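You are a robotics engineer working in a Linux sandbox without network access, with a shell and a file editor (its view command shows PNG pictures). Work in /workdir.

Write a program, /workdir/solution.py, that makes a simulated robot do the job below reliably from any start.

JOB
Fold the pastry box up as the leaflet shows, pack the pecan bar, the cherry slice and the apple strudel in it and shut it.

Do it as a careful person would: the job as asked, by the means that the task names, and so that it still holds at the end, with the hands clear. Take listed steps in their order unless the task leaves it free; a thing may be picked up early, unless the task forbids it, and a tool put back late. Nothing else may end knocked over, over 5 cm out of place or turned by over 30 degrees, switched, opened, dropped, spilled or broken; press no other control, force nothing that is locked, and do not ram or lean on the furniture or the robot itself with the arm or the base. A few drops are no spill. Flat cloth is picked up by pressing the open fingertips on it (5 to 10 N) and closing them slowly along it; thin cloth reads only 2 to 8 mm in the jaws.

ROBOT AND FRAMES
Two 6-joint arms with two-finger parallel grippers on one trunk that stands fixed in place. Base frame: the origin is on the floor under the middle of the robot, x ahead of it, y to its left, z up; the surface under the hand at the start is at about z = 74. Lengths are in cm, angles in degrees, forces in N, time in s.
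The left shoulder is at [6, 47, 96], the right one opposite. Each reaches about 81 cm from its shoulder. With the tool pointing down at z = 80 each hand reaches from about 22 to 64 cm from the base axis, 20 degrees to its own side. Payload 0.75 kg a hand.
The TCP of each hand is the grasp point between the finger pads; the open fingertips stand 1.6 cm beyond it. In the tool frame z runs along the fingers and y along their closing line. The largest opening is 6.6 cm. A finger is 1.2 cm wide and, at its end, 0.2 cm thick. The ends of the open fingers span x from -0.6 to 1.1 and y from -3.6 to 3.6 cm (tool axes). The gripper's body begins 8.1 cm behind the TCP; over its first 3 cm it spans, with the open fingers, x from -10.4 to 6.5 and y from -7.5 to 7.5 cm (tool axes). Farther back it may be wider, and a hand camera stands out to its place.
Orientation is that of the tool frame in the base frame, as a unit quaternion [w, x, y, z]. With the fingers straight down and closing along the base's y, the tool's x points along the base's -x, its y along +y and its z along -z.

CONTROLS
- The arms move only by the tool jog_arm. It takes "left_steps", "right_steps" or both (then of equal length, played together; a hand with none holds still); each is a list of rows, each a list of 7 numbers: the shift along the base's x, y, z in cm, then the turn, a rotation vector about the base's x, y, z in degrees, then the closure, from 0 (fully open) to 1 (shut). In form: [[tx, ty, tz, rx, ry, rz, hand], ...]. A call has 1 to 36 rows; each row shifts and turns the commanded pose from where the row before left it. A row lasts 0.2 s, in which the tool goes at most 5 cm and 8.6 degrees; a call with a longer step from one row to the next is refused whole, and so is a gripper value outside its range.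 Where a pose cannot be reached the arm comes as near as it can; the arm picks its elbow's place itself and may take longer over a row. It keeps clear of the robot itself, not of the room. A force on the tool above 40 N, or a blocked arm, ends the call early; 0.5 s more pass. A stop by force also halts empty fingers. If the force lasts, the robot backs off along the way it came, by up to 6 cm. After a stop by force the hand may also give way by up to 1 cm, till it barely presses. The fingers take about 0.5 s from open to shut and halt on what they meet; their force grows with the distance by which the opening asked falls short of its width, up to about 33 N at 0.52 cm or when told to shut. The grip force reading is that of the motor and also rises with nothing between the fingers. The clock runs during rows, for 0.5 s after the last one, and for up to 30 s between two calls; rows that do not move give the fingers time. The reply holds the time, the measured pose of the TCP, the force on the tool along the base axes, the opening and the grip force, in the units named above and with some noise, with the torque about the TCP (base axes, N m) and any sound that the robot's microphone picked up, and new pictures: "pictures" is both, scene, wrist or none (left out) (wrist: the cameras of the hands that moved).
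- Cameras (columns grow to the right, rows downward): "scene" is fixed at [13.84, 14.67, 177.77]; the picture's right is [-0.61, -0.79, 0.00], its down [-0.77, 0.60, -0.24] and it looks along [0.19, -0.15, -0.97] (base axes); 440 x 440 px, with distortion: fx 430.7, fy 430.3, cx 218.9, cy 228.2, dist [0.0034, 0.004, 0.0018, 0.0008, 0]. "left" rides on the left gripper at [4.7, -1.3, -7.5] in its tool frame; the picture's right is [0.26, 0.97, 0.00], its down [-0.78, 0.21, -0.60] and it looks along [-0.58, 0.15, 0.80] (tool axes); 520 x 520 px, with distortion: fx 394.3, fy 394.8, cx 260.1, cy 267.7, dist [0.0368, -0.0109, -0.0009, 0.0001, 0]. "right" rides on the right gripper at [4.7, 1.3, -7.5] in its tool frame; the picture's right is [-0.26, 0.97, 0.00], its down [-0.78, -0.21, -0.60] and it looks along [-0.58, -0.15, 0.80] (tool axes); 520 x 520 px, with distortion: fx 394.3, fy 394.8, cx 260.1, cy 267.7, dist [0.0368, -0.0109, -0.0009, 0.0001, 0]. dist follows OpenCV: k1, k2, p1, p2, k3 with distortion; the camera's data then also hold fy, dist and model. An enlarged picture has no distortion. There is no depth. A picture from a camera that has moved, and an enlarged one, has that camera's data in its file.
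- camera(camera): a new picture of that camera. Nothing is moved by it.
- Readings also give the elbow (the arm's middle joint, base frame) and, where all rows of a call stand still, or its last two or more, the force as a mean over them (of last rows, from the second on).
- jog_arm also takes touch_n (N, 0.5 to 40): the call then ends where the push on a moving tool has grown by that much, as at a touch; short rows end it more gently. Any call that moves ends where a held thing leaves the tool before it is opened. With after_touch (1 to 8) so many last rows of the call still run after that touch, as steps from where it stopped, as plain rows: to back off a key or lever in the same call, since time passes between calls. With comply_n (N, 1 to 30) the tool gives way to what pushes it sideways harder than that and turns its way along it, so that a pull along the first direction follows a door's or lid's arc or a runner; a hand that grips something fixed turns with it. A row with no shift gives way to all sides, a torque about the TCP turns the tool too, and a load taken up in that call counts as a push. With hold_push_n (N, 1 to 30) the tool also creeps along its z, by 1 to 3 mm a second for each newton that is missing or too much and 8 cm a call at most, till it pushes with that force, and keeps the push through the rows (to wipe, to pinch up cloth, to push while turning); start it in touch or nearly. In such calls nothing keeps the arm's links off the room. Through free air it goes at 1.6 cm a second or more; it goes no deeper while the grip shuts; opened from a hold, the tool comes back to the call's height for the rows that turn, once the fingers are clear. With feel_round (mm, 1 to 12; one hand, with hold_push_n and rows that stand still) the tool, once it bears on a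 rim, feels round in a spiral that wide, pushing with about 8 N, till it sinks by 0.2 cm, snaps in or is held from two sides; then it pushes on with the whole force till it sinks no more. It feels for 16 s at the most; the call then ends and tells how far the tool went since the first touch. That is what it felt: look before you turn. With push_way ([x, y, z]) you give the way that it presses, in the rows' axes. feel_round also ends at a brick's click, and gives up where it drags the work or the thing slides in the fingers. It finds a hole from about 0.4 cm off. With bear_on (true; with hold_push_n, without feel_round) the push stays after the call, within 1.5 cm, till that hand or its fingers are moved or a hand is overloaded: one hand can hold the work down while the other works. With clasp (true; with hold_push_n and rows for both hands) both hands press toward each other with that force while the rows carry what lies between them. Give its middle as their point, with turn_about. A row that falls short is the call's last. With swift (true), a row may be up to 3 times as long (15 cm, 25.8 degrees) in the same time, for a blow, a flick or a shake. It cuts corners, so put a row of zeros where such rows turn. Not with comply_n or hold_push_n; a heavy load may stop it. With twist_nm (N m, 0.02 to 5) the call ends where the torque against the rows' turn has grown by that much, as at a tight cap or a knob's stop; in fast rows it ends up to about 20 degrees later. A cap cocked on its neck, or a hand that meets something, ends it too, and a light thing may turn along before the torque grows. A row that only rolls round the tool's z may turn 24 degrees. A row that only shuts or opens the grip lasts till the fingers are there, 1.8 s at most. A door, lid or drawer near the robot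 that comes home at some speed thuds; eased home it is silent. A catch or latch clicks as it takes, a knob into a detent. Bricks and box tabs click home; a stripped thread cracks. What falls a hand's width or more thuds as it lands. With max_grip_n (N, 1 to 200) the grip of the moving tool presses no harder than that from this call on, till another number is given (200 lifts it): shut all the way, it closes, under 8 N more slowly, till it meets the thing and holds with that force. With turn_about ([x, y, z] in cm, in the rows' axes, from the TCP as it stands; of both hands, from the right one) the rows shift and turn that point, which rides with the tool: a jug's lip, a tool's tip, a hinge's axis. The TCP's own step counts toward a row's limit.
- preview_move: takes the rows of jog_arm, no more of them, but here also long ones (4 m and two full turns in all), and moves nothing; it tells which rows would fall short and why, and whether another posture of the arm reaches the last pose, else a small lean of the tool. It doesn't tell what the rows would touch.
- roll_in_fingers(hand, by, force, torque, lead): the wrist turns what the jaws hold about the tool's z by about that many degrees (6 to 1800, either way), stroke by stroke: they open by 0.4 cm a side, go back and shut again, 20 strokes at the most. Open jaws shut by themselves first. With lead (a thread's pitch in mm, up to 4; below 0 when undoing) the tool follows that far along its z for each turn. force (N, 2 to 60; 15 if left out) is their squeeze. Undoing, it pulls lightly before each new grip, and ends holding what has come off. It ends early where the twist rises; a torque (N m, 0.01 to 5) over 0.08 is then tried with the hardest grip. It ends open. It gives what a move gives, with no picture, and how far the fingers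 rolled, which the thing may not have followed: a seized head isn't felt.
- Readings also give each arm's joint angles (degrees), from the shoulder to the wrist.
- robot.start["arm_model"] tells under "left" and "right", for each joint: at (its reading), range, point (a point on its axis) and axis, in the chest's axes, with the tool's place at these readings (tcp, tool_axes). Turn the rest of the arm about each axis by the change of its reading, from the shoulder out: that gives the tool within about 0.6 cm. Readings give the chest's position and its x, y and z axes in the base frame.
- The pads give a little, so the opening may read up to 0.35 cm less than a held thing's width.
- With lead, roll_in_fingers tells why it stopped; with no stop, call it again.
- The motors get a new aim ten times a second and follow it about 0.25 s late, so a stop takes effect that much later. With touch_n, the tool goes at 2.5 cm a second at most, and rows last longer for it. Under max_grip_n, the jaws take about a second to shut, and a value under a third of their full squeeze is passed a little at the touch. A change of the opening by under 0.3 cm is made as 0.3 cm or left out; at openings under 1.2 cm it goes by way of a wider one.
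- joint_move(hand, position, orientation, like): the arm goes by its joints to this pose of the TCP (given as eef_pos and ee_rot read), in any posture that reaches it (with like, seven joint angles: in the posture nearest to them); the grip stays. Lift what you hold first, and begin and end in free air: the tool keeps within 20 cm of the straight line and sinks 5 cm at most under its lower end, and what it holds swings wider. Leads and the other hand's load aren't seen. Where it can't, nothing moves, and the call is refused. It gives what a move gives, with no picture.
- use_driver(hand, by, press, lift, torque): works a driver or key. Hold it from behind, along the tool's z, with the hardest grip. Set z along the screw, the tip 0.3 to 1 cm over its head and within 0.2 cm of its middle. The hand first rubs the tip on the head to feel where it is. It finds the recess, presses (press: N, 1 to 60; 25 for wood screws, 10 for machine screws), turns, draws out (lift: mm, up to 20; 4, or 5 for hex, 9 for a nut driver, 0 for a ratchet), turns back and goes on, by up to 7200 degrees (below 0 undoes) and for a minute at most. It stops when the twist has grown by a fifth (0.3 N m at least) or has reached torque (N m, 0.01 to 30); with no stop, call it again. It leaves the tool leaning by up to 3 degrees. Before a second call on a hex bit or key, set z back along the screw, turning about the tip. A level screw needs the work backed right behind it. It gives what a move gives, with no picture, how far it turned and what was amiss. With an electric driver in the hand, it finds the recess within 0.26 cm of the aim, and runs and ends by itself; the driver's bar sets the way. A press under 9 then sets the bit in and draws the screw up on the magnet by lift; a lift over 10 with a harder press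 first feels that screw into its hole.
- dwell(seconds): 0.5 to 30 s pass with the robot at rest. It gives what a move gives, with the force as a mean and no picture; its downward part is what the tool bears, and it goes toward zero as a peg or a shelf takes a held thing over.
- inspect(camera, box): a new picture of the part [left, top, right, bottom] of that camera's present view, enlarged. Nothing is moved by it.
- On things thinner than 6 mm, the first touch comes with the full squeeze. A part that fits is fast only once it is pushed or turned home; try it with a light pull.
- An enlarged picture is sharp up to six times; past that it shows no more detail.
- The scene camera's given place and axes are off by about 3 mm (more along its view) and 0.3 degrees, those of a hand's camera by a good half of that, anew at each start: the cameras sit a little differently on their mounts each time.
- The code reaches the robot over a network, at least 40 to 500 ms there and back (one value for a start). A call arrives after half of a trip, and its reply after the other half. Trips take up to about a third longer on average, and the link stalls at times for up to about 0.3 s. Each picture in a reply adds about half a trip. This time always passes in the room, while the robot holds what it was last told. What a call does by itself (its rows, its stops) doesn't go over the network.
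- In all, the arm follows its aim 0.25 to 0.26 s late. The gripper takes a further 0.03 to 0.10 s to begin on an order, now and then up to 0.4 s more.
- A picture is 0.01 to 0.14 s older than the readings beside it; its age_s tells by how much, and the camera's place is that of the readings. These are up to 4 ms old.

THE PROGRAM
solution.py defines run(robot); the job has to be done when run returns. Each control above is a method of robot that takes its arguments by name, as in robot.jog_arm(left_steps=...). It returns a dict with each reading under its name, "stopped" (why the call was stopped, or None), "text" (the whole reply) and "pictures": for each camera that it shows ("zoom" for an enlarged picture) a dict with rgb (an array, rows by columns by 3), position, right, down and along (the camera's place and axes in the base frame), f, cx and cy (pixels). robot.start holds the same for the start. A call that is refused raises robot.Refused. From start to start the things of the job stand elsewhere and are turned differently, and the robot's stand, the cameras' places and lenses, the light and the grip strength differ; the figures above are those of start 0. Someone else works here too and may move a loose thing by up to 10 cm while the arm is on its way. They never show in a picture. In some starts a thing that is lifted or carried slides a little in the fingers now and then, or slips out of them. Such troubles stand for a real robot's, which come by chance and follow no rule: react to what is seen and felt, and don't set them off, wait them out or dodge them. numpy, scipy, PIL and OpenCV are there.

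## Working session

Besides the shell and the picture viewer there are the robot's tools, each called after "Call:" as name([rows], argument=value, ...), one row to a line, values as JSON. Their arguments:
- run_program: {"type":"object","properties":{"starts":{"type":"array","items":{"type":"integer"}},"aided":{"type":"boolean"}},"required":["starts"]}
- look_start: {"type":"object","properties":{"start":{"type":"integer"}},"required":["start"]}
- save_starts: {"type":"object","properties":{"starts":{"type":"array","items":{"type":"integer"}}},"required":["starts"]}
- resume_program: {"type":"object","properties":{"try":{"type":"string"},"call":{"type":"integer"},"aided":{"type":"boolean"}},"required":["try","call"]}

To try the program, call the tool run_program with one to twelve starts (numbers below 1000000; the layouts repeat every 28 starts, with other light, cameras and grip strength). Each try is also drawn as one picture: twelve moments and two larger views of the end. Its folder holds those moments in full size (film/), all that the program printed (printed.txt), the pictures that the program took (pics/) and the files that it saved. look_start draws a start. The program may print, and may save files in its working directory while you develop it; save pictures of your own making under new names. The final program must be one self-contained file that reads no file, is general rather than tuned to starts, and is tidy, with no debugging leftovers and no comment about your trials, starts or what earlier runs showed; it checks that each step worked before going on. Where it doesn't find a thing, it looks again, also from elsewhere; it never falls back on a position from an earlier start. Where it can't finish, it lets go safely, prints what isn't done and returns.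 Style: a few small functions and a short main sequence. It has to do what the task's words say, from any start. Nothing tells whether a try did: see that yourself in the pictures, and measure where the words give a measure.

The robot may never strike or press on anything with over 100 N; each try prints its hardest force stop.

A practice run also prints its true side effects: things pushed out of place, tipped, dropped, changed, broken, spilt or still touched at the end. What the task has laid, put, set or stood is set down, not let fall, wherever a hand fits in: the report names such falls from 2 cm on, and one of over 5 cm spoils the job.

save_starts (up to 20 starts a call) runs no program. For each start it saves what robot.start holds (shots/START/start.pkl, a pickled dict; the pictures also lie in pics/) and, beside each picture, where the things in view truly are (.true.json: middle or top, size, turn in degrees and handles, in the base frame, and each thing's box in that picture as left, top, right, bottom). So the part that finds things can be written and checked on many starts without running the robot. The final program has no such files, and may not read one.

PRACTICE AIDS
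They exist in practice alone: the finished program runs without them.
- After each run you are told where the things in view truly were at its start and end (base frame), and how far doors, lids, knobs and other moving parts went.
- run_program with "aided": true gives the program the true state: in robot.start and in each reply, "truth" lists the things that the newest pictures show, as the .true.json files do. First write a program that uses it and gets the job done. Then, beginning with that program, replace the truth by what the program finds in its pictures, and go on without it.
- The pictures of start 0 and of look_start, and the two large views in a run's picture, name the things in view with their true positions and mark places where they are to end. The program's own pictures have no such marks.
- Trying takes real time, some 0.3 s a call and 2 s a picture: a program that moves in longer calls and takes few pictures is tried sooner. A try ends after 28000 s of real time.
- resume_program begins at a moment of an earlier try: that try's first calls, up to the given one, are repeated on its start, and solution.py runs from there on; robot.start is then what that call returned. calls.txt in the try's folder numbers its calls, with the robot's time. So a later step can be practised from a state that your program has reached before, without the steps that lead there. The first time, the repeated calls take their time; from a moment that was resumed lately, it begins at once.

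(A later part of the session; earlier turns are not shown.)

View /workdir/pics/t.png

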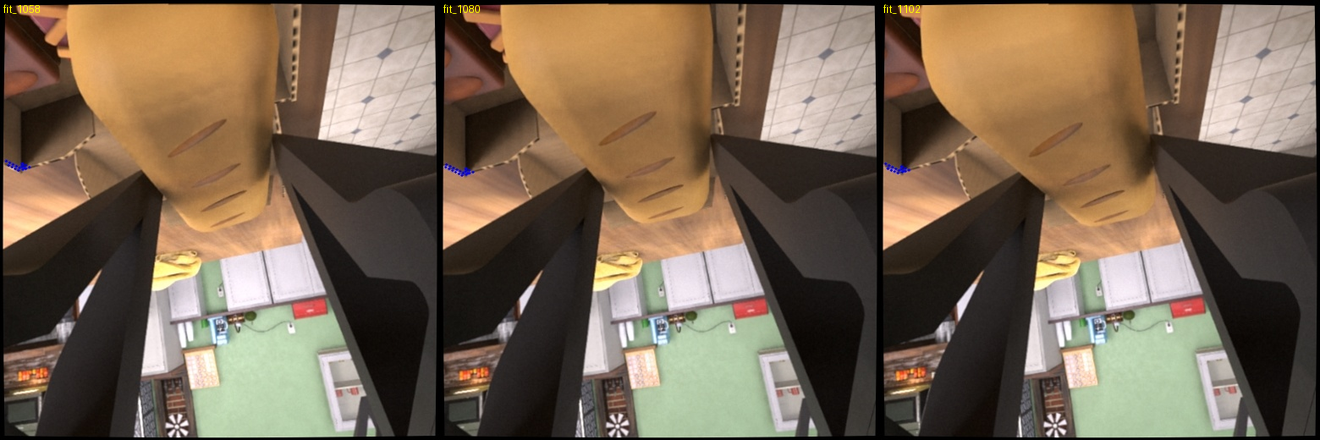

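```bash
cd /workdir/dev; for r in 40 55; do L=/workdir/runs/097_start$r/log.txt; awk '/==== raised/,/==== TROUBLE/' $L | grep -oE '^ *[0-9]+l .*|@.*' | tail -n +4 | head -14 | cut -c1-120; grep -E 'look' $L | awk -v n=$(grep -m1 -oE 'raised call [0-9]+' $L | cut -d' ' -f3) '$1<n' | tail -1 | grep -oE 'err.*'; done
```

```text
925l 6.9,14.0,12.6 e-0.2,6.7,4.0 F2,2,-5 w6.55/0  lid=5.9 
926l 7.4,8.7,8.3 e0.3,1.2,-0.2 F2,4,-4 w6.55/0  back=90.7 lid=12.7 LFE=90.1 RFE=90.1 
927l 6.1,6.8,8.9 e0.4,1.0,0.1 F-9,6,2 w5.35/1  lid=11.7 RBE=92.4 RW=97.7 
928l 6.1,6.0,8.3 e0.4,1.2,0.1 F-13,8,5 w5.12/3  lid=24.3 RBE=93.0 RW=99.1 
929l 6.1,6.0,8.3 e0.4,1.2,0.0 F2,5,4 w5.12/2  lid=25.0 RBE=93.3 
930l 6.1,5.7,8.2 e0.4,0.9,-0.1 F-8,8,3 w5.10/1  lid=28.6 RBE=93.8 RW=99.9 
931l 6.1,5.6,8.1 e0.3,0.8,-0.2 F0,7,5 w5.08/1  lid=30.6 RBE=94.4 RW=100.6 
932l 5.8,5.1,7.8 e0.1,0.3,-0.5 F-5,9,3 w5.10/1  lid=38.6 RBE=96.2 RW=104.0 
933l 5.9,5.0,7.6 e0.1,0.9,-0.3 F-11,7,1 w5.17/3  lid=40.4 RBE=97.8 RW=99.3 
934l 6.2,4.7,7.3 e0.3,1.4,-0.2 F2,4,6 w5.12/2  lid=48.6 RBE=98.4 RW=85.6 
935l 6.2,4.6,7.1 e0.3,1.3,-0.4 F-7,8,5 w5.05/0  lid=52.1 RW=86.5 
936l 6.8,3.9,7.1 e0.3,1.2,-0.5 F15,-1,-2 w5.82/0  lid=61.2 
937l 6.4,2.6,7.5 e0.1,0.6,-0.3 F12,-2,-4 w4.91/0  lid=67.7 
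938l 5.0,0.8,7.3 e0.2,0.5,-0.2 F13,-3,-3 w2.90/0  lid=74.4 
err [ 0.  -0.3 -0. ] top=89±1(86) inner=89±1(94) flap=94±0(91) RFE=89±1(90)
921l 7.0,36.2,18.0 e-0.1,-0.1,-0.1 F11,2,-4 w6.58/0   
922l 7.0,13.7,13.0 e-0.2,6.4,4.4 F-8,4,2 w6.58/0  lid=6.7 
923l 7.5,8.3,8.6 e0.4,0.8,0.2 F-7,7,3 w6.58/0  back=90.7 lid=13.7 
924l 6.1,6.3,9.1 e0.4,0.5,0.3 F-8,7,2 w5.13/2  lid=16.7 RW=97.7 
925l 6.1,5.5,8.6 e0.4,0.8,0.3 F-12,11,4 w5.13/2  lid=26.6 RBE=93.3 RW=96.8 
926l 6.1,5.5,8.5 e0.4,0.7,0.2 F-4,9,4 w5.13/2  lid=27.3 
927l 6.1,5.4,8.5 e0.4,0.6,0.2 F-3,8,7 w5.10/2  lid=28.6 RW=96.9 
928l 6.1,5.2,8.4 e0.4,0.4,0.1 F-5,11,5 w5.08/1  lid=32.0 RW=98.2 
929l 6.1,4.8,8.0 e0.3,0.7,0.0 F-11,11,4 w5.13/4  lid=38.1 RW=95.7 
930l 6.1,4.7,7.9 e0.3,0.6,-0.0 F-11,12,3 w5.13/3  lid=39.8 RW=95.4 
931l 6.4,4.2,7.3 e0.4,1.0,-0.2 F-9,12,4 w5.13/3  lid=50.2 RBE=96.5 RW=85.9 
932l 6.8,3.4,7.2 e0.2,0.8,-0.3 F15,-4,-3 w5.89/0  lid=60.1 RBE=98.3 RW=86.6 
933l 6.3,2.4,7.6 e0.0,0.4,-0.2 F11,-5,-3 w4.90/0  lid=66.3 
934l 4.7,0.5,7.6 e-0.1,0.2,0.2 F7,-3,-2 w2.81/0  lid=71.7 
err [ 0.2  0.3 -0.6] top=90±1(86) inner=90±1(94) flap=94±0(92)
```

```bash
cd /workdir/dev; for r in 40 55; do L=/workdir/runs/097_start$r/log.txt; awk '/==== raised/,/==== TROUBLE/' $L | grep -E '^ *[0-9]+[lr] ' | tail -n 7 | cut -c1-130; awk '/==== TROUBLE/,0' $L | grep -E 'look|====' | grep -oE 'err.*|==== [a-z_]+.*' | cut -c1-190 | tail -4 | head -3; done; echo OK; awk '/==== raised/,0' /workdir/runs/097_start49/log.txt | grep -E '^ *[0-9]+[lr] ' | awk '/lid=7/,0' | head -7 | cut -c1-130
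```

```text
938l 5.0,0.8,7.3 e0.2,0.5,-0.2 F13,-3,-3 w2.90/0  lid=74.4 
939r 0.0,-8.9,4.2 e0.0,-0.8,-1.2 F-8,-14,16 w1.05/2  lid=75.0 RBE=98.2 
940l 4.8,-0.2,7.3 e0.9,1.3,0.8 F-5,8,14 w0.17/0  lid=75.9 flap=91.3 RBE=99.9 
941l 4.8,-0.2,7.3 e1.2,1.3,0.8 F8,4,8 w0.17/0  RBE=101.0 
942l 4.8,-0.2,7.3 e1.5,1.3,0.8 F8,2,7 w0.17/0   
943l 4.8,-0.2,7.3 e1.7,1.4,0.8 F11,1,7 w0.18/0  RBE=100.6 
944l 4.7,-0.2,7.3 e1.8,1.4,0.9 F13,0,9 w0.20/0  RBE=99.8 
err [ 0.1 -0.1 -0.7] top=89±1(85) inner=89±1(94) flap=90±5(91) LBE=94±0(90) LW=90±5(88) RBE=93±0(90) RW=90±5(88)
err [ 0.  -0.2 -0.5] top=89±1(85) inner=89±1(94) flap=90±5(91) LBE=94±0(90) RBE=93±0(90) RW=88±5(88)
==== shut_box call 1003 t=1812.8 front=89.4 top=85.2 inner=93.9 back=90.5 lid=91.7 flap=91.1 left=89.3 LFE=89.6 LBE=90.0 LW=87.6 right=89.3 RFE=89.6 RBE=90.0 RW=87.6 @41.1,10.0,-6
934l 4.7,0.5,7.6 e-0.1,0.2,0.2 F7,-3,-2 w2.81/0  lid=71.7 
935r -0.3,-9.3,4.0 e-0.2,-1.1,-1.4 F-3,-5,7 w1.22/0  front=90.6 lid=73.5 LFE=90.9 RFE=90.9 RBE=97.0 
936l 4.9,-1.0,7.3 e0.9,0.6,0.8 F-6,11,10 w0.17/0  lid=76.0 RBE=97.3 @42.4,2.6,-3 
937l 4.7,-0.9,7.3 e1.1,0.7,0.8 F12,-6,2 w0.14/0  RBE=96.4 
938l 4.6,-0.8,7.3 e1.1,0.7,0.8 F13,-6,4 w0.17/0  RBE=94.6 
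939l 4.6,-0.9,7.3 e1.2,0.7,0.8 F10,-4,7 w0.17/0  RBE=93.8 
940l 4.6,-0.8,7.2 e1.2,0.8,0.8 F11,-3,8 w0.17/0  back=90.0 lid=77.0 flap=91.5 RBE=93.2 
err [0.4 0.2 0.3] top=90±1(85) inner=90±1(94) back=89±1(90) flap=90±5(92) LFE=88±1(90) LBE=94±0(90) LW=88±2(88) RBE=93±0(90) RW=90±5(88)
err [0.4 0.3 0.3] top=90±1(85) inner=90±1(94) flap=90±5(92) LFE=88±1(90) LBE=94±0(90) LW=90±1(88) RBE=93±0(90) RW=88±5(88)
==== shut_box call 999 t=1779.1 front=89.4 top=85.4 inner=93.6 back=90.5 lid=91.7 flap=92.5 left=89.3 LFE=89.6 LBE=90.0 LW=87.6 right=89.3 RFE=89.6 RBE=90.0 RW=87.6 @42.2,2.7,-3
OK
821l 5.3,1.0,7.2 e1.0,0.7,-0.3 F-0,2,6 w2.58/1  lid=74.3 RBE=102.9 
822r -0.0,-8.2,5.1 e-0.0,-0.1,-0.3 F-5,-2,14 w1.09/0  front=89.4 lid=75.0 flap=105.1 LFE=89.6 RFE=89.6 RBE=100.4 
823l 5.3,-0.4,6.4 e1.6,1.1,-0.1 F-7,10,8 w0.20/1  lid=81.3 flap=115.8 RBE=99.0 
824r -0.1,-8.2,5.1 e-0.0,-0.1,-0.3 F-7,-6,1 w1.12/0  front=89.8 flap=121.1 
825r 0.1,-15.9,13.3 e0.1,0.1,-0.2 F7,4,-6 w1.22/0  front=89.3 lid=83.4 flap=94.9 LW=87.3 RBE=98.4 
826l 4.6,-2.9,4.7 e0.7,0.2,-0.4 F2,-1,8 w0.20/0  lid=91.4 flap=93.9 right=89.6 RW=87.6 @41.9,2.3,-2 
827l 4.7,-2.8,4.7 e0.8,0.3,-0.4 F3,-3,0 w0.20/0   
```

```bash
cd /workdir/dev; ls; wc -l src/*; cat src/30_arm.py
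```

```text
b.sh
dry.py
ds.pkl
ds.py
ds2.py
e1.py
e10.py
e10_apple.pkl
e10_cherr.pkl
e11.pkl
e11.py
e12.py
e13.py
e13_0.pkl
e13_1.pkl
e14.py
e15.py
e2.py
e3.py
e4.py
e5.py
e6.py
e7.py
e8.pkl
e8.py
e9.py
ed.py
fin.py
final.py
k.py
kin.py
l.sh
last.sh
lay.py
lead.py
lib0.py
lk.sh
m1.py
mall.py
mk.sh
mont.py
mtest.py
off.py
ortho.py
pry.py
pry2.py
reach.py
reach2.py
rep.py
rep2.py
res.py
resume.py
s.sh
src
src_089
src_092
src_old
t.py
tools.py
vis.py
wings.py
  123 src/10_geo.py
  317 src/20_vis.py
   55 src/25_pastry.py
  263 src/30_arm.py
  203 src/40_fold.py
  145 src/50_crease.py
  196 src/60_walls.py
  101 src/70_pack.py
  105 src/75_lid.py
  148 src/78_main.py
   75 src/90_dev.py
 1731 total
# ---------------------------------------------------------------- the arms
OPEN = 6.6
FRICTION = np.array([0.08, 0.68, 0.38, 0.15, 0.2, 0.15])
GIVE = np.array([0.7, 0.19, 0.19, 0.9, 0.13, 2.0])


class Arm:
    """Moves one hand in true poses: makes up for its joints' offsets, sag and friction."""

    def __init__(self, cell, hand):
        self.cell, self.hand = cell, hand
        self.errors = np.zeros(12)
        self.grip = 0.0
        self.forget_aim()

    def read(self, name):
        return np.array(self.cell.reply[f'{self.hand}_{name}'], float)

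    def read_pose(self):
        return self.read('eef_pos'), Rotation.from_quat(np.roll(self.read('ee_rot'), -1)).as_matrix()

    def read_joints(self):
        return ik(self.hand, *self.read_pose())

    def forget_aim(self):
        """After a stop the robot holds the hand where it is, by an aim that can only be guessed."""
        self.q, self.load, self.way, self.trim = self.read_joints(), np.zeros(3), np.zeros(6), np.zeros(6)
        self.sent, self.guessed = self.aim(self.q), True

    def true(self, q):
        p, R = fk(self.hand, q + self.errors[:6])
        return p + self.errors[6:9], R

    def pose(self):
        return self.true(self.read_joints())

    def tip(self):
        """Where the point between the fingertips is, in the box's frame."""
        p, R = self.pose()
        return self.cell.in_box_frame(p + R @ fingertip())

    def goal(self):
        return self.true(self.q)

    def joints(self, p, R):
        return ik(self.hand, p - self.errors[6:9], R) - self.errors[:6]

    def leeway(self, *poses):
        return min(leeway(self.joints(*pose[:2])) for pose in poses)

    def aim(self, q):
        """The pose to ask for so that the joints come to rest at q, pushing with the load."""
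        self.way = np.clip(self.way + (q - self.q) / 0.2, -1, 1)
        self.q = q
        elbow, _, tcp, _ = chain(self.hand, q)
        sag = np.zeros(6)
        sag[1:3] = -0.023 * np.hypot(*(tcp - SHOULDER[self.hand])[:2]), -0.012 * np.hypot(*(tcp - elbow)[:2])
        push = GIVE * (self.load @ jacobian(self.hand, q)[3:]) * 1.8 / np.pi if self.load.any() else 0
        return fk(self.hand, np.clip(q + sag + push + FRICTION * self.way + self.trim, *LIMITS.T))

    def rows(self, q):
        p, R = self.aim(q)
        shift, spin = p - self.sent[0], rvec(R @ self.sent[1].T)
        n = int(max(np.linalg.norm(shift) / 4.9, np.linalg.norm(spin) / 8.5)) + 1
        self.sent = p, R
        return [[float(x) for x in (*shift / n, *spin / n, self.grip)]] * n

    def follow(self, poses, step=3.0, turn=6.0, rest=0, **options):
        """Straight through the poses; a pose may have a new opening as its third entry."""
        path, (p, R), grip = [], self.goal(), self.grip
        for pose in poses:
            shift, spin = pose[0] - p, rvec(pose[1] @ R.T)
            new_grip = float(np.clip(1 - pose[2] / OPEN, 0, 1)) if len(pose) > 2 else grip
            n = int(max(np.linalg.norm(shift) / step, np.linalg.norm(spin) / turn)) + 1
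            path += [(self.joints(p + t * shift, rv(t * spin) @ R), grip + t * (new_grip - grip))
                     for t in np.arange(1, n + 1) / n]
            p, R, grip = pose[0], pose[1], new_grip
        return self.play(path + path[-1:] * rest, **options)

    def play(self, path, load=None, **options):
        """Runs (joints, grip) pairs while the load goes to a new one. Tells whether the arm got through."""
        if min(leeway(q) for q, _ in path) < -1:
            raise Trouble(f'the {self.hand} hand cannot reach')
        loads = np.linspace(self.load, self.load if load is None else load, len(path) + 1)[1:]
        rows = []
        for (q, self.grip), self.load in zip(path, loads):
            rows += self.rows(q)
        for start in range(0, len(rows), 36):
            reply = self.cell.call('jog_arm', **{self.hand + '_steps': rows[start:start + 36]}, pictures='none', **options)
            self.cell.trace(self)  #dev
            if reply['stopped'] or 'out of reach' in reply['text']:
                self.forget_aim()
                if reply['stopped']:
                    self.other().recover()
                return False
        return True

    def shortfall(self, poses, load):
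        """By how much the robot's body or its other arm would keep the hand from these poses and from pushing there."""
        probe = copy.copy(self)
        rows = [row for pose in poses for row in probe.rows(self.joints(*pose))]
        probe.load = load
        reply = self.cell.call('preview_move', **{self.hand + '_steps': rows + probe.rows(probe.q)})
        log('   room', reply['text'][:150])  #dev
        gaps = [float(gap) for gap in re.findall(r'short by ([0-9.]+) cm', reply['text'])]
        return sum(gaps) + ('fall short' in reply['text'])

    def other(self):
        return self.cell.left if self.hand == 'right' else self.cell.right

    def recover(self):
        """A stop takes the aim from both arms: takes up this one's push again."""
        load = self.load
        self.forget_aim()
        if load.any():
            self.push(load)

    def move(self, p, R, **options):
        return self.follow([(p, R)], **options)

    def swing(self, p, R):
        """A long way through free air, the wrist going round the way that its joints allow."""
        self.wake()
        start, end = self.q, self.joints(p, R)
        p0 = self.goal()[0]
        n = int(max(np.linalg.norm(p - p0) / 3.2, np.abs(end - start)[[0, 3, 4, 5]].sum() / 7)) + 1
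        path = []
        for t in np.arange(1, n + 1) / n:
            q = start + t * (end - start)
            straight = self.joints(p0 + t * (p - p0), self.true(q)[1])
            path.append((straight if leeway(straight) > 0 else q, self.grip))
        return self.play(path)

    def settle(self, within=0.15, tries=3):
        """Takes out what the hand is still off its goal, in free air."""
        self.wake()
        for _ in range(tries):
            (p, R), (p0, R0) = self.pose(), self.goal()
            if np.linalg.norm(p - p0) < within and np.linalg.norm(rvec(R @ R0.T)) < 4 * within:
                break
            miss = self.q - self.read_joints()
            wrong = np.abs(miss) > 0.06
            self.trim = np.clip(self.trim + np.where(miss * self.way > 0.5 * np.abs(miss), miss, 0.4 * miss) * wrong, -1.5, 1.5)
            self.way = np.where(wrong, np.sign(miss), self.way)
            self.play([(self.q, self.grip)])

    def set_opening(self, opening, rest=2, **options):
        self.grip = float(np.clip(1 - opening / OPEN, 0, 1))
        return self.play([(self.q, self.grip)] * (1 + rest), **options)

    def push(self, load):
        """Stays where it is and pushes with this force."""
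        return self.play([(self.q, self.grip)] * (1 + int(np.linalg.norm(load - self.load) / 4)), load=load)

    def firmer(self, force):
        """The load that brings the downward push that is felt nearer to this force."""
        down = 0.65 * (force - self.read('contact_force')[2]) - self.load[2]
        return np.array([*self.load[:2], -np.clip(down, force - 9, force + 12)])

    def wake(self):
        """In free air, replaces an aim that is guessed, or that the robot has cut short, by a known one."""
        if not self.guessed and np.linalg.norm(self.pose()[0] - self.goal()[0]) < 1.2:
            return
        self.trim = np.zeros(6)
        p, R = self.aim(self.q)
        self.cell.call('joint_move', hand=self.hand, position=p.tolist(),
                       orientation=np.roll(Rotation.from_matrix(R).as_quat(), 1).tolist())
        self.sent, self.guessed = (p, R), False

    def view(self, held=None):
        """A new picture from this hand's camera, placed where the camera truly is. held: corners of what it holds."""
        picture = self.cell.call('camera', camera=self.hand)['pictures'][self.hand]
        (p0, R0), (p, R) = self.read_pose(), self.pose()
        eye = p + R @ (R0.T @ (picture['position'] - p0) + self.errors[9:])
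        axes = R @ R0.T @ np.column_stack([picture['right'], picture['down'], picture['along']])
        fingers = [finger_corners(side, self.read('opening')) @ R.T + p for side in (-1, 1)]
        return View(picture, eye, axes, fingers + ([] if held is None else [held]))


class Cell:
    """The robot, and one estimate (a Kalman filter) of both arms' errors and the box's state."""
    ERRORS = {'left': slice(0, 12), 'right': slice(12, 24)}
    BOX = 24

    def __init__(self, robot):
        self.robot, self.reply, self.clicks = robot, robot.start, 0
        self.wood = self.tray = None
        self.calls, self.truth, self.verbose, self.shots = 0, {}, 0, []  #dev
        self.take_truth()  #dev
        self.left, self.right = Arm(self, 'left'), Arm(self, 'right')
        self.box = Box([40, 12, TABLE], np.eye(3))
        arm = [1, 0.6, 0.6, 2.8, 2.5, 2.8, 0.6, 0.4, 0.3, 0.15, 0.15, 0.15]
        self.cov = np.diag(np.array(arm * 2 + [9, 9, 25] + [0.1] * len(CREASES)) ** 2)

    def call(self, name, **arguments):
        try:
            reply = getattr(self.robot, name)(**arguments)
        except self.robot.Refused as refusal:
            raise Trouble(f'{name} was refused: {refusal}')
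        self.reply = {**self.reply, **reply}
        self.clicks += 'click' in reply['text']
        self.calls += 1; self.take_truth(); self.snap()  #dev
        return reply

    def doubt(self, shift=0.0, turn=0.0, **creases):
        """Notes that the box may have been moved, and its creases bent, by about so much."""
        spread = [shift, shift, turn] + [creases.get(name.replace(' ', '_'), 0) for name in CREASES]
        self.cov[self.BOX:, self.BOX:] += np.diag(np.square(spread))

    def expect(self, name, angle, spread):
        """Notes where a crease should be now."""
        i = self.BOX + 3 + CREASES.index(name)
        self.cov[i] = self.cov[:, i] = 0
        self.box.angles[name], self.cov[i, i] = angle, spread ** 2

    def spread(self, name):
        return np.sqrt(self.cov.diagonal()[self.BOX + 3 + CREASES.index(name)])

    def look(self, arm, maybe=(), reach=0, turn=0, held=None):
        """Fits the box to a picture from the hand's camera. Tells whether it was found there.

        maybe lists other angles that its creases may have. With reach and turn it is sought
        that far from where it was thought to be."""
        view = arm.view(held)
        p, R = arm.pose()
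        cov, found = self.cov.copy(), []
        if reach:
            place = slice(self.BOX, self.BOX + 3)
            cov[place] = cov[:, place] = 0
            cov[place, place] = np.diag(np.square([2.5, 2.5, 6]))
        places = candidates(view, self.box, reach, turn) if reach else [self.box]
        for box in [place.bent(angles) for place in places for angles in ({}, *maybe)]:
            A = np.zeros((6 + len(CREASES), len(cov)))
            A[:6, self.ERRORS[arm.hand]] = -np.hstack(
                [jacobian(arm.hand, arm.read_joints()), np.eye(6)[:, 3:], np.vstack([0 * R, R])])
            A[3:5, self.BOX:self.BOX + 2] = np.eye(2)
            A[:6, self.BOX + 2] = [*UP, *np.cross(UP, p - box.p) * np.pi / 180]
            A[6:, self.BOX + 3:] = np.eye(len(CREASES))
            prior = A @ cov @ A.T + np.diag(np.square([0.25] * 3 + [0.06] * 3 + [0.3] * len(CREASES)))
            found.append((*fit(view, box, p, prior), box, A, prior))
        _, step, posterior, quality, box, A, prior = max(found, key=lambda f: f[0])
        self.shot(view, box.stepped(step, p), quality)  #dev
        if quality < 0.38:
            log('   look FAILED', round(quality, 2), view.scores)  #dev
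            return False
        self.box, self.cov = box, cov
        gain = self.cov @ A.T @ np.linalg.inv(prior)
        change = gain @ step
        self.cov = self.cov - gain @ (prior - posterior) @ gain.T
        for other in (self.left, self.right):
            other.errors += change[self.ERRORS[other.hand]]
        x, y, yaw, *angles = change[self.BOX:]
        self.box = self.box.stepped(np.array([0, 0, yaw, x, y, 0, *angles]), self.box.p)
        self.compare(f'look{len(self.shots) - 1} q={quality:.2f} {round(_)} {view.scores} step {step[:6].round(1)}')  #dev
        return True

    def at(self, *xyz):
        return self.box.point(xyz)

    def in_box_frame(self, point):
        return (point - self.box.p) @ self.box.R
```

```bash
cd /workdir/dev; cat src/75_lid.py src/78_main.py
```

```text
# ---------------------------------------------------------------- the lid
AJAR = [{'back': back, 'lid': lid, 'right wing': 88 if lid > 60 else 65}
        for back, lid in ((0, 0), (16, 0), (35, 28), (52, 54), (88, 72), (90, 91))]
# The arguments of lid_pose: till the back wall stands, round the lid's edge, and till both wings are in.
UPRIGHT = ((8, 0, 20, 58), (16, 0, 12, 58), (40, 5, 11, 58), (52, 14, 10, 56), (60, 24, 9, 54), (66, 28, 5, 52),
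           (72, 30, 3.5, 50), (80, 32, 3.5, 48))
ROUND = ((4, 45), (4, 43, 15, 11), (4, 41, 22, 19, 5.9), (4, 40, 24, 26, 5.1))
WINGS_IN = ((40, 4.2, 36, 24, 29, 5.1), (50, 4.5, 36, 24, 30, 5.1), (60, 5, 36, 23, 30, 5.1), (64, 6, 38, 14, 18, 5.8),
            (68, 7.5, 42, 0, 0, 5), (74, 9, 45, 0, 0, 2))


def wing_pose(box, back=0.0):
    """The pose in which the fingers have the left wing at the angle at which it enters the box and rubs on its side."""
    X, Y, _ = box.R.T
    R = frame(-UP * cosd(40) - Y * sind(40), X)
    R = rv(0.85 * back * X) @ rv(-5 * Y) @ (R if R[2, 0] < 0 else R @ Rz(180))
    box = box.bent({'back': back, 'lid': back / 20, 'left wing': 85})
    return put(fingertip(), box.point([-9.4, 22.4, THICK / 2], 'left wing'), R)


def raise_lid(cell):
    """Bends the lid up by its left wing, so that a finger fits under it."""
    arm, (p, R) = cell.left, wing_pose(cell.box)
    travel(arm, p + 6 * UP, R, height=TABLE + 9)
    arm.set_opening(3.5, 0, max_grip_n=8)
    arm.move(p + 0.2 * UP, R, step=1)
    arm.settle(0.12, 4)
    arm.set_opening(0, 4)
    if not 0.1 < arm.read('opening') < 0.7:
        raise Trouble('the left wing is not between the fingers')
    arm.follow([wing_pose(cell.box, back) for back in np.linspace(8, 80, 10)], step=1, turn=3)
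    arm.set_opening(4)
    lift_off(arm, 4)


def guard_pose(cell, opening):
    """The right hand's lower fingertip on the front wall; the upper one guides the flap in as it opens."""
    point, Y = cell.at(0, -8.5, 5), cell.box.R[:, 1]
    R = leaning(cell.right, point, Y, -Y, 45)
    return put(fingertip(-np.sign(R[2, 1]), opening), point, R)


def lid_pose(arm, back, lid, u, tilt, aside=0, roll=0, opening=OPEN):
    """One fingertip on the lid's outer face, u from its crease. Leaning aside and rolling take the other
    round the lid's edge to the right wing."""
    box = arm.cell.box.bent({'back': back, 'lid': lid})
    X, along = box.R[:, 0], box.frames()['lid'][0][:, 1]
    R = rv(-aside * along) @ rv(-tilt * X) @ leaning(arm, box.p, X, -X, 0) @ Rz(roll)
    return *put(fingertip(-np.sign(R[:, 1] @ X), opening), box.point([3.8, 13.4 + u, -0.35], 'lid'), R), opening


def way_to_wing(arm):
    """The poses that lead behind the lid, push the back wall upright and take the right wing."""
    back, lid = arm.cell.box.angles['back'], arm.cell.box.angles['lid']
    if lid < 42:
        return [lid_pose(arm, *station) for station in UPRIGHT] + [lid_pose(arm, 91, 25, *hand) for hand in ROUND]
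    return [lid_pose(arm, back, lid, *hand) for hand in ROUND] + [lid_pose(arm, 85, 40, 2.5, *ROUND[-1][1:])]


def push_lid(arm, lid, *hand):
    """Pushes the lid on to this angle, the harder the more the hand lags, and makes up for its giving way sideways."""
    p, R, opening = lid_pose(arm, 91, lid, *hand)
    X, inward = arm.cell.box.R[:, 0], arm.cell.box.R @ [0, -cosd(lid), -sind(lid)]
    for force in range(3, 16, 3):
        aside = np.clip((arm.pose()[0] - arm.goal()[0]) @ X - 0.6, 0, 1)
        arm.follow([(p - aside * X, R, opening)], step=0.5, turn=3, load=force * inward)
        if (p - arm.pose()[0]) @ inward < 0.5:
            return
    raise Trouble('the lid is stuck')


def shut_lid(cell):
    """The right hand holds the box; the left one pushes the lid over and holds the springy right wing in."""
    arm, guard, Y = cell.left, cell.right, cell.box.R[:, 1]
    p, R = guard_pose(cell, 0)
    press_on(guard, p + R @ fingertip(), R, 18)
    inspect(cell, arm, 0, 20, 36)
    if np.linalg.norm(guard.pose()[0] - guard_pose(cell, 0)[0]) > 1.2:
        raise Trouble('the box cannot be held down')
    if cell.box.angles['back'] < 10:
        raise_lid(cell)
        cell.mark('raised')  #dev
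    poses = way_to_wing(arm)
    travel(arm, poses[0][0] + 15 * UP + 3 * Y, poses[0][1], height=arm.goal()[0][2])
    arm.set_opening(OPEN, 0, max_grip_n=SQUEEZE)
    arm.follow(poses[:-3], step=1.2, turn=3)
    arm.follow(poses[-3:], step=0.5, turn=3, load=-3 * Y)
    for station in WINGS_IN:
        push_lid(arm, *station)
    guard.follow([(*guard_pose(cell, 1.2), 1.2)], step=0.2, rest=2)
    push_lid(arm, 82, 10.5, 45, 0, 0, 0.2)
    guard.push(np.zeros(3))
    guard.move(guard.goal()[0] + 8 * (UP - Y), guard.goal()[1])
    arm.follow([lid_pose(arm, 90, 90, 12, 45, 0, 0, 0.2)], step=0.3, rest=3, load=-10 * UP)
    lift_off(arm, 14)


def is_shut(cell):
    """Looks with each hand at how the lid stands."""
    for arm, y in ((cell.left, 8), (cell.right, 0)):
        park(arm.other())
        inspect(cell, arm, 0, y, 36, maybe=AJAR)
    return cell.box.angles['back'] > 83 and cell.box.angles['back'] + cell.box.angles['lid'] > 175


# ---------------------------------------------------------------- the job
def get_bearings(cell):
    """Finds the blank and the tray; seeing the blank from several sides shows each arm's errors."""
    find_blank(cell)
    inspect(cell, cell.left, 0, 10, 30, -30)
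    park(cell.left)
    inspect(cell, cell.right, 0, -5, 34)
    inspect(cell, cell.right, 0, -8, 24, 30)
    cell.tray = find_pastry(cell, 'cherry slice')
    park(cell.right)


def between_the_hands(cell):
    return clear_of_tray(cell, 21.5, [(39, y, -11) for y in np.arange(14.5, 22, 0.5)])


def within_lid_reach(cell):
    return clear_of_tray(cell, 11.5, [(41.2, y, 8 - 2 * y) for y in np.arange(4, 11, 0.5)])


def fold_sides(cell):
    """The blank is first slid to where the left hand reaches its left edge."""
    for _ in range(4):
        edge, pinch = cell.at(-12.9, 0, 0)[0], Pinch(cell, cell.left, 'left', 0, 4.5)
        shift = np.array([np.clip(edge, 28, 31) - edge, max(0, 15.5 - cell.box.p[1]), 0])
        if edge > 26 and pinch.room(pinch.side) > 8 or np.linalg.norm(shift) < 1 or pinch.angle > 70:
            break
        slide(cell, shift)
        inspect(cell, cell.left, 0, 0, 32)
    crease(cell, 'left', 0, 4.5, 134, 70)
    place_box(cell, between_the_hands(cell))
    crease(cell, 'right', 3, 4.5, 134, 70)


def fold_all_ears(cell):
    """The inner wall is raised a little first, while the hand that does it has room there."""
    crease(cell, 'inner', 0, 5.0, 100, 12)
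    place_box(cell, between_the_hands(cell))
    inspect(cell, cell.left, 0, 9)
    fold_ears(cell, cell.left, cell.right, 'back')
    lift_off(cell.right)
    park(cell.right)
    fold_ears(cell, cell.right, cell.left, 'front')


def fold_front(cell):
    if cell.box.angles['front'] < 20:
        lift_front(cell)
        cell.mark('lifted')  #dev
        park(cell.right)
        lift_off(cell.left)
    place_box(cell, clear_of_tray(cell, 14, [(38.6, y, 0) for y in np.arange(10, 15, 0.5)]))
    cell.mark('placed')  #dev
    if cell.box.angles['top'] < 78:
        lock_front(cell)
    park(cell.right)


def crease_lid(cell):
    """The flap and the left wing are to stand upright; the right wing is left springy, to hold the lid shut."""
    inspect(cell, cell.left, 0, 0)
    place_box(cell, within_lid_reach(cell), 10)
    crease(cell, 'flap', 0, 3.7, 170, 89)
    crease(cell, 'left wing', 23, 3.7, 152, 84)
    crease(cell, 'right wing', 23, 3.7, 116, 59)
    park(cell.left)


def pack_pastries(cell):
    inspect(cell, cell.right, 0, 0)
    for name in LANES:
        pack(cell, name)


def shut_box(cell):
    if not is_shut(cell):
        if cell.left.leeway(*way_to_wing(cell.left)) < 1.5:
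            park(cell.right)
            place_box(cell, within_lid_reach(cell), 10)
            park(cell.left)
        shut_lid(cell)
        cell.doubt(0.5, 2)
        for name in ('back', 'lid', 'flap', 'left wing', 'right wing'):
            cell.expect(name, 90, 5)
        if not is_shut(cell):
            raise Trouble('the lid does not stay shut')
    park(cell.right)


def any_of(*creases):
    return [{name: angle} for name in creases for angle in (5, 50, 90)]


# Each step, what it is for, and how the creases may stand after a trouble in it.
STEPS = ((get_bearings, 'finding the blank and the pastries', []),
         (fold_sides, 'folding the sides up', any_of('left', 'right')),
         (fold_all_ears, 'folding the ears in', any_of(*[name for name in CREASES if 'ear' in name])),
         (fold_front, 'locking the front wall', [{'front': 88, 'top': 30, 'inner': 110}, {'front': 50, 'top': 15, 'inner': 50}]),
         (crease_lid, "folding the lid's flap and wings", any_of('flap', 'left wing', 'right wing')),
         (pack_pastries, 'packing the pastries', []),
         (shut_box, 'shutting the lid', AJAR))


def let_go(cell):
    """Draws both hands back from the work, the one that holds it down last, and takes them aside."""
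    for arm in sorted((cell.left, cell.right), key=lambda arm: -arm.load[2]):
        with contextlib.suppress(Trouble):
            arm.push(np.zeros(3))
            arm.set_opening(min(OPEN, arm.read('opening') + 1.5))
            p, R = arm.goal()
            arm.move(p - 5 * R[:, 2], R, step=1)
        with contextlib.suppress(Trouble):
            park(arm)


def take_stock(cell, maybe):
    """Looks anew at where the box is and how its creases stand."""
    cell.doubt(1, 4, **{name.replace(' ', '_'): 8 for angles in maybe for name in angles})
    for arm in (cell.left, cell.right):
        inspect(cell, arm, 0, 4, 36, maybe=maybe)
        park(arm)


def attempt(cell, step, maybe):
    """Does a step, going at it again after a trouble. Gives the last trouble if it cannot be done."""
    trouble = None
    for _ in range(3):
        try:
            if trouble and cell.tray:
                take_stock(cell, maybe)
            return step(cell)
        except Trouble as error:
            trouble = error
            log('==== TROUBLE', cell.calls, error, traceback.format_exc()[-500:].replace('\n', '|'))  #dev
            let_go(cell)
    return trouble


def run(robot):
    cell = Cell(robot)
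    for i, (step, _, maybe) in enumerate(STEPS):
        trouble = attempt(cell, step, maybe)
        if trouble:
            print(f'Stopped, since {trouble}. Not done:', '; '.join(what for _, what, _ in STEPS[i:]) + '.')
            return
    print('The box is folded, packed and shut.')
```

```bash
cd /workdir/dev; cat src/70_pack.py
```

```text
# ---------------------------------------------------------------- packing
PAD, SOFT = np.array([0.42, 0, 1.0]), 3.5
# Where each pastry is lowered and where it is laid, across the box; the cherry slice moves the pecan bar up.
LANES = {'pecan bar': (3.9, 3.9), 'cherry slice': (-1.5, 0.55), 'apple strudel': (-4.4, -4.4)}


def approach(middle, R):
    """The pose from which the hand has a last look at the pastry."""
    return put(PAD + [-2.5, 0, 7], middle + 3 * UP, R)


def pastry_axes(cell, name, middle, yaw):
    """The tool's axes for taking the pastry and for laying it lengthwise in the box.

    One that lies far out is taken askew, which the jaws put right, and at need with one finger higher."""
    arm, (X, Y, _) = cell.right, cell.box.R.T
    lane, turn = cell.at(LANES[name][0], 0, 2), (yaw - cell.box.yaw() + 90) % 180 - 90
    lays = [leaning(arm, lane, X, -Y, tilt) for tilt in range(0, 41, 4)]

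    def poses(axes):
        return [approach(middle, axes[0])] + [put(PAD, point + z * UP, R) for z in (0, 9) for point, R in zip((middle, lane), axes)]
    for skew, roll in ((0, 0), (8, 0), (16, 0), (16, 6), (22, 6), (22, 12), (22, 18), (22, 24)):
        choices = [(Rz(turn + flip + a) @ rv(b * Y) @ lay, lay)
                   for lay in lays for flip in (0, 180) for a in {skew, -skew} for b in {roll, -roll}]
        with contextlib.suppress(Trouble):
            return easiest(arm, choices, poses, 10, 4)
    raise Trouble(f'the {name} is out of reach')


def take_pastry(cell, name, middle, yaw, sure):
    """Grips the pastry softly, unless its place is unsure and a last look misses it. Gives the tool's axes for laying it."""
    arm = cell.right
    R, lay = pastry_axes(cell, name, middle, yaw)
    travel(arm, *approach(middle, R), height=TABLE + 11)
    found = spot(arm.view(), cell.wood, name, middle, 3, 0.4)
    offset = np.abs((found[0] - middle) @ Rz(yaw))[:2] if found else np.full(2, np.inf)
    if not sure and (np.any(offset > (1.2, 4.5)) or abs(sind(found[1] - yaw)) > 0.25):
        return None
    point = np.array([*middle[:2], TABLE + PASTRIES[name] - 0.3 - 1.3 * abs(R[2, 1])])
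    in_box = np.abs(cell.in_box_frame(point)[:2]).max() < 8
    arm.follow([(*put(PAD, point + 3.5 * UP, R), 4.9 if in_box else 6)], step=1.5)
    arm.settle(0.2)
    arm.move(*put(PAD, point, R), step=0.7)
    arm.set_opening(0, 6, max_grip_n=SOFT)
    return lay


def holds_pastry(arm):
    return 2.3 < arm.read('opening') < 4.6


def carry_to_lane(cell, name, R):
    """Carries the pastry over its lane, looks at the box and sets it down. Tells whether it got there.

    The farther the wrist turns, the more the pastry tips on the way, and so the higher it is carried."""
    arm, (p0, R0), (lowered, laid) = cell.right, cell.right.goal(), LANES[name]

    def pose(x, z):
        return put(PAD, cell.at(x, 0.2, THICK + PASTRIES[name] - 0.7 + z), R)
    high = 6.5 + min(3.5, abs(arm.joints(*pose(lowered, 7))[5] - arm.q[5]) / 55)
    if not (holds_pastry(arm) and arm.move(p0 + high * UP, R0, step=1.2) and holds_pastry(arm)):
        return False
    cell.doubt(0.1, 0.2)
    corners = np.array([cell.at(lowered + x, y, z) for x in (-2.1, 2.1) for y in (-6, 6) for z in (high, high + 3)])
    if not (arm.swing(*pose(lowered, high)) and holds_pastry(arm) and cell.look(arm, held=corners)):
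        return False
    arm.move(*pose(lowered, 3.2), step=1.2)
    arm.settle(0.15)
    return holds_pastry(arm) and arm.move(*pose(lowered, 0.3), step=0.6) and holds_pastry(arm) \
        and arm.follow([pose(laid, 0.3), pose(laid, 0)], step=0.3)


def lay_pastry(cell, name, R):
    """Sets what the right hand holds down in its lane, or else where it lay."""
    arm, (p0, R0), width, there = cell.right, cell.right.goal(), cell.right.read('opening'), False
    with contextlib.suppress(Trouble):
        there = carry_to_lane(cell, name, R)
    if not there and holds_pastry(arm):
        travel(arm, p0 + 2 * UP, R0, height=p0[2] + 10)
        arm.move(p0, R0, step=0.7)
    arm.set_opening(max(width, 3.4) + 0.7, 3)
    lift_off(arm, 8)


def pack(cell, name):
    """Takes the pastry from wherever it lies till it is seen lying in its lane."""
    near, before = cell.tray[0], np.zeros(3)
    for attempt in range(6):
        middle, yaw = find_pastry(cell, name, near)
        X, Y, _ = cell.in_box_frame(middle)
        if abs(X - LANES[name][1]) < 1.1 and abs(Y) < 2.6 and abs(sind(yaw - cell.box.yaw())) < 0.16:
            return
        if attempt:
            inspect(cell, cell.right, 0, 0)
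        lay = take_pastry(cell, name, middle, yaw, np.linalg.norm(middle - before) < 1)
        if lay is not None:
            lay_pastry(cell, name, lay)
        near, before = cell.at(*cell.right.tip()), middle
    raise Trouble(f'the {name} does not come to lie in the box')
```

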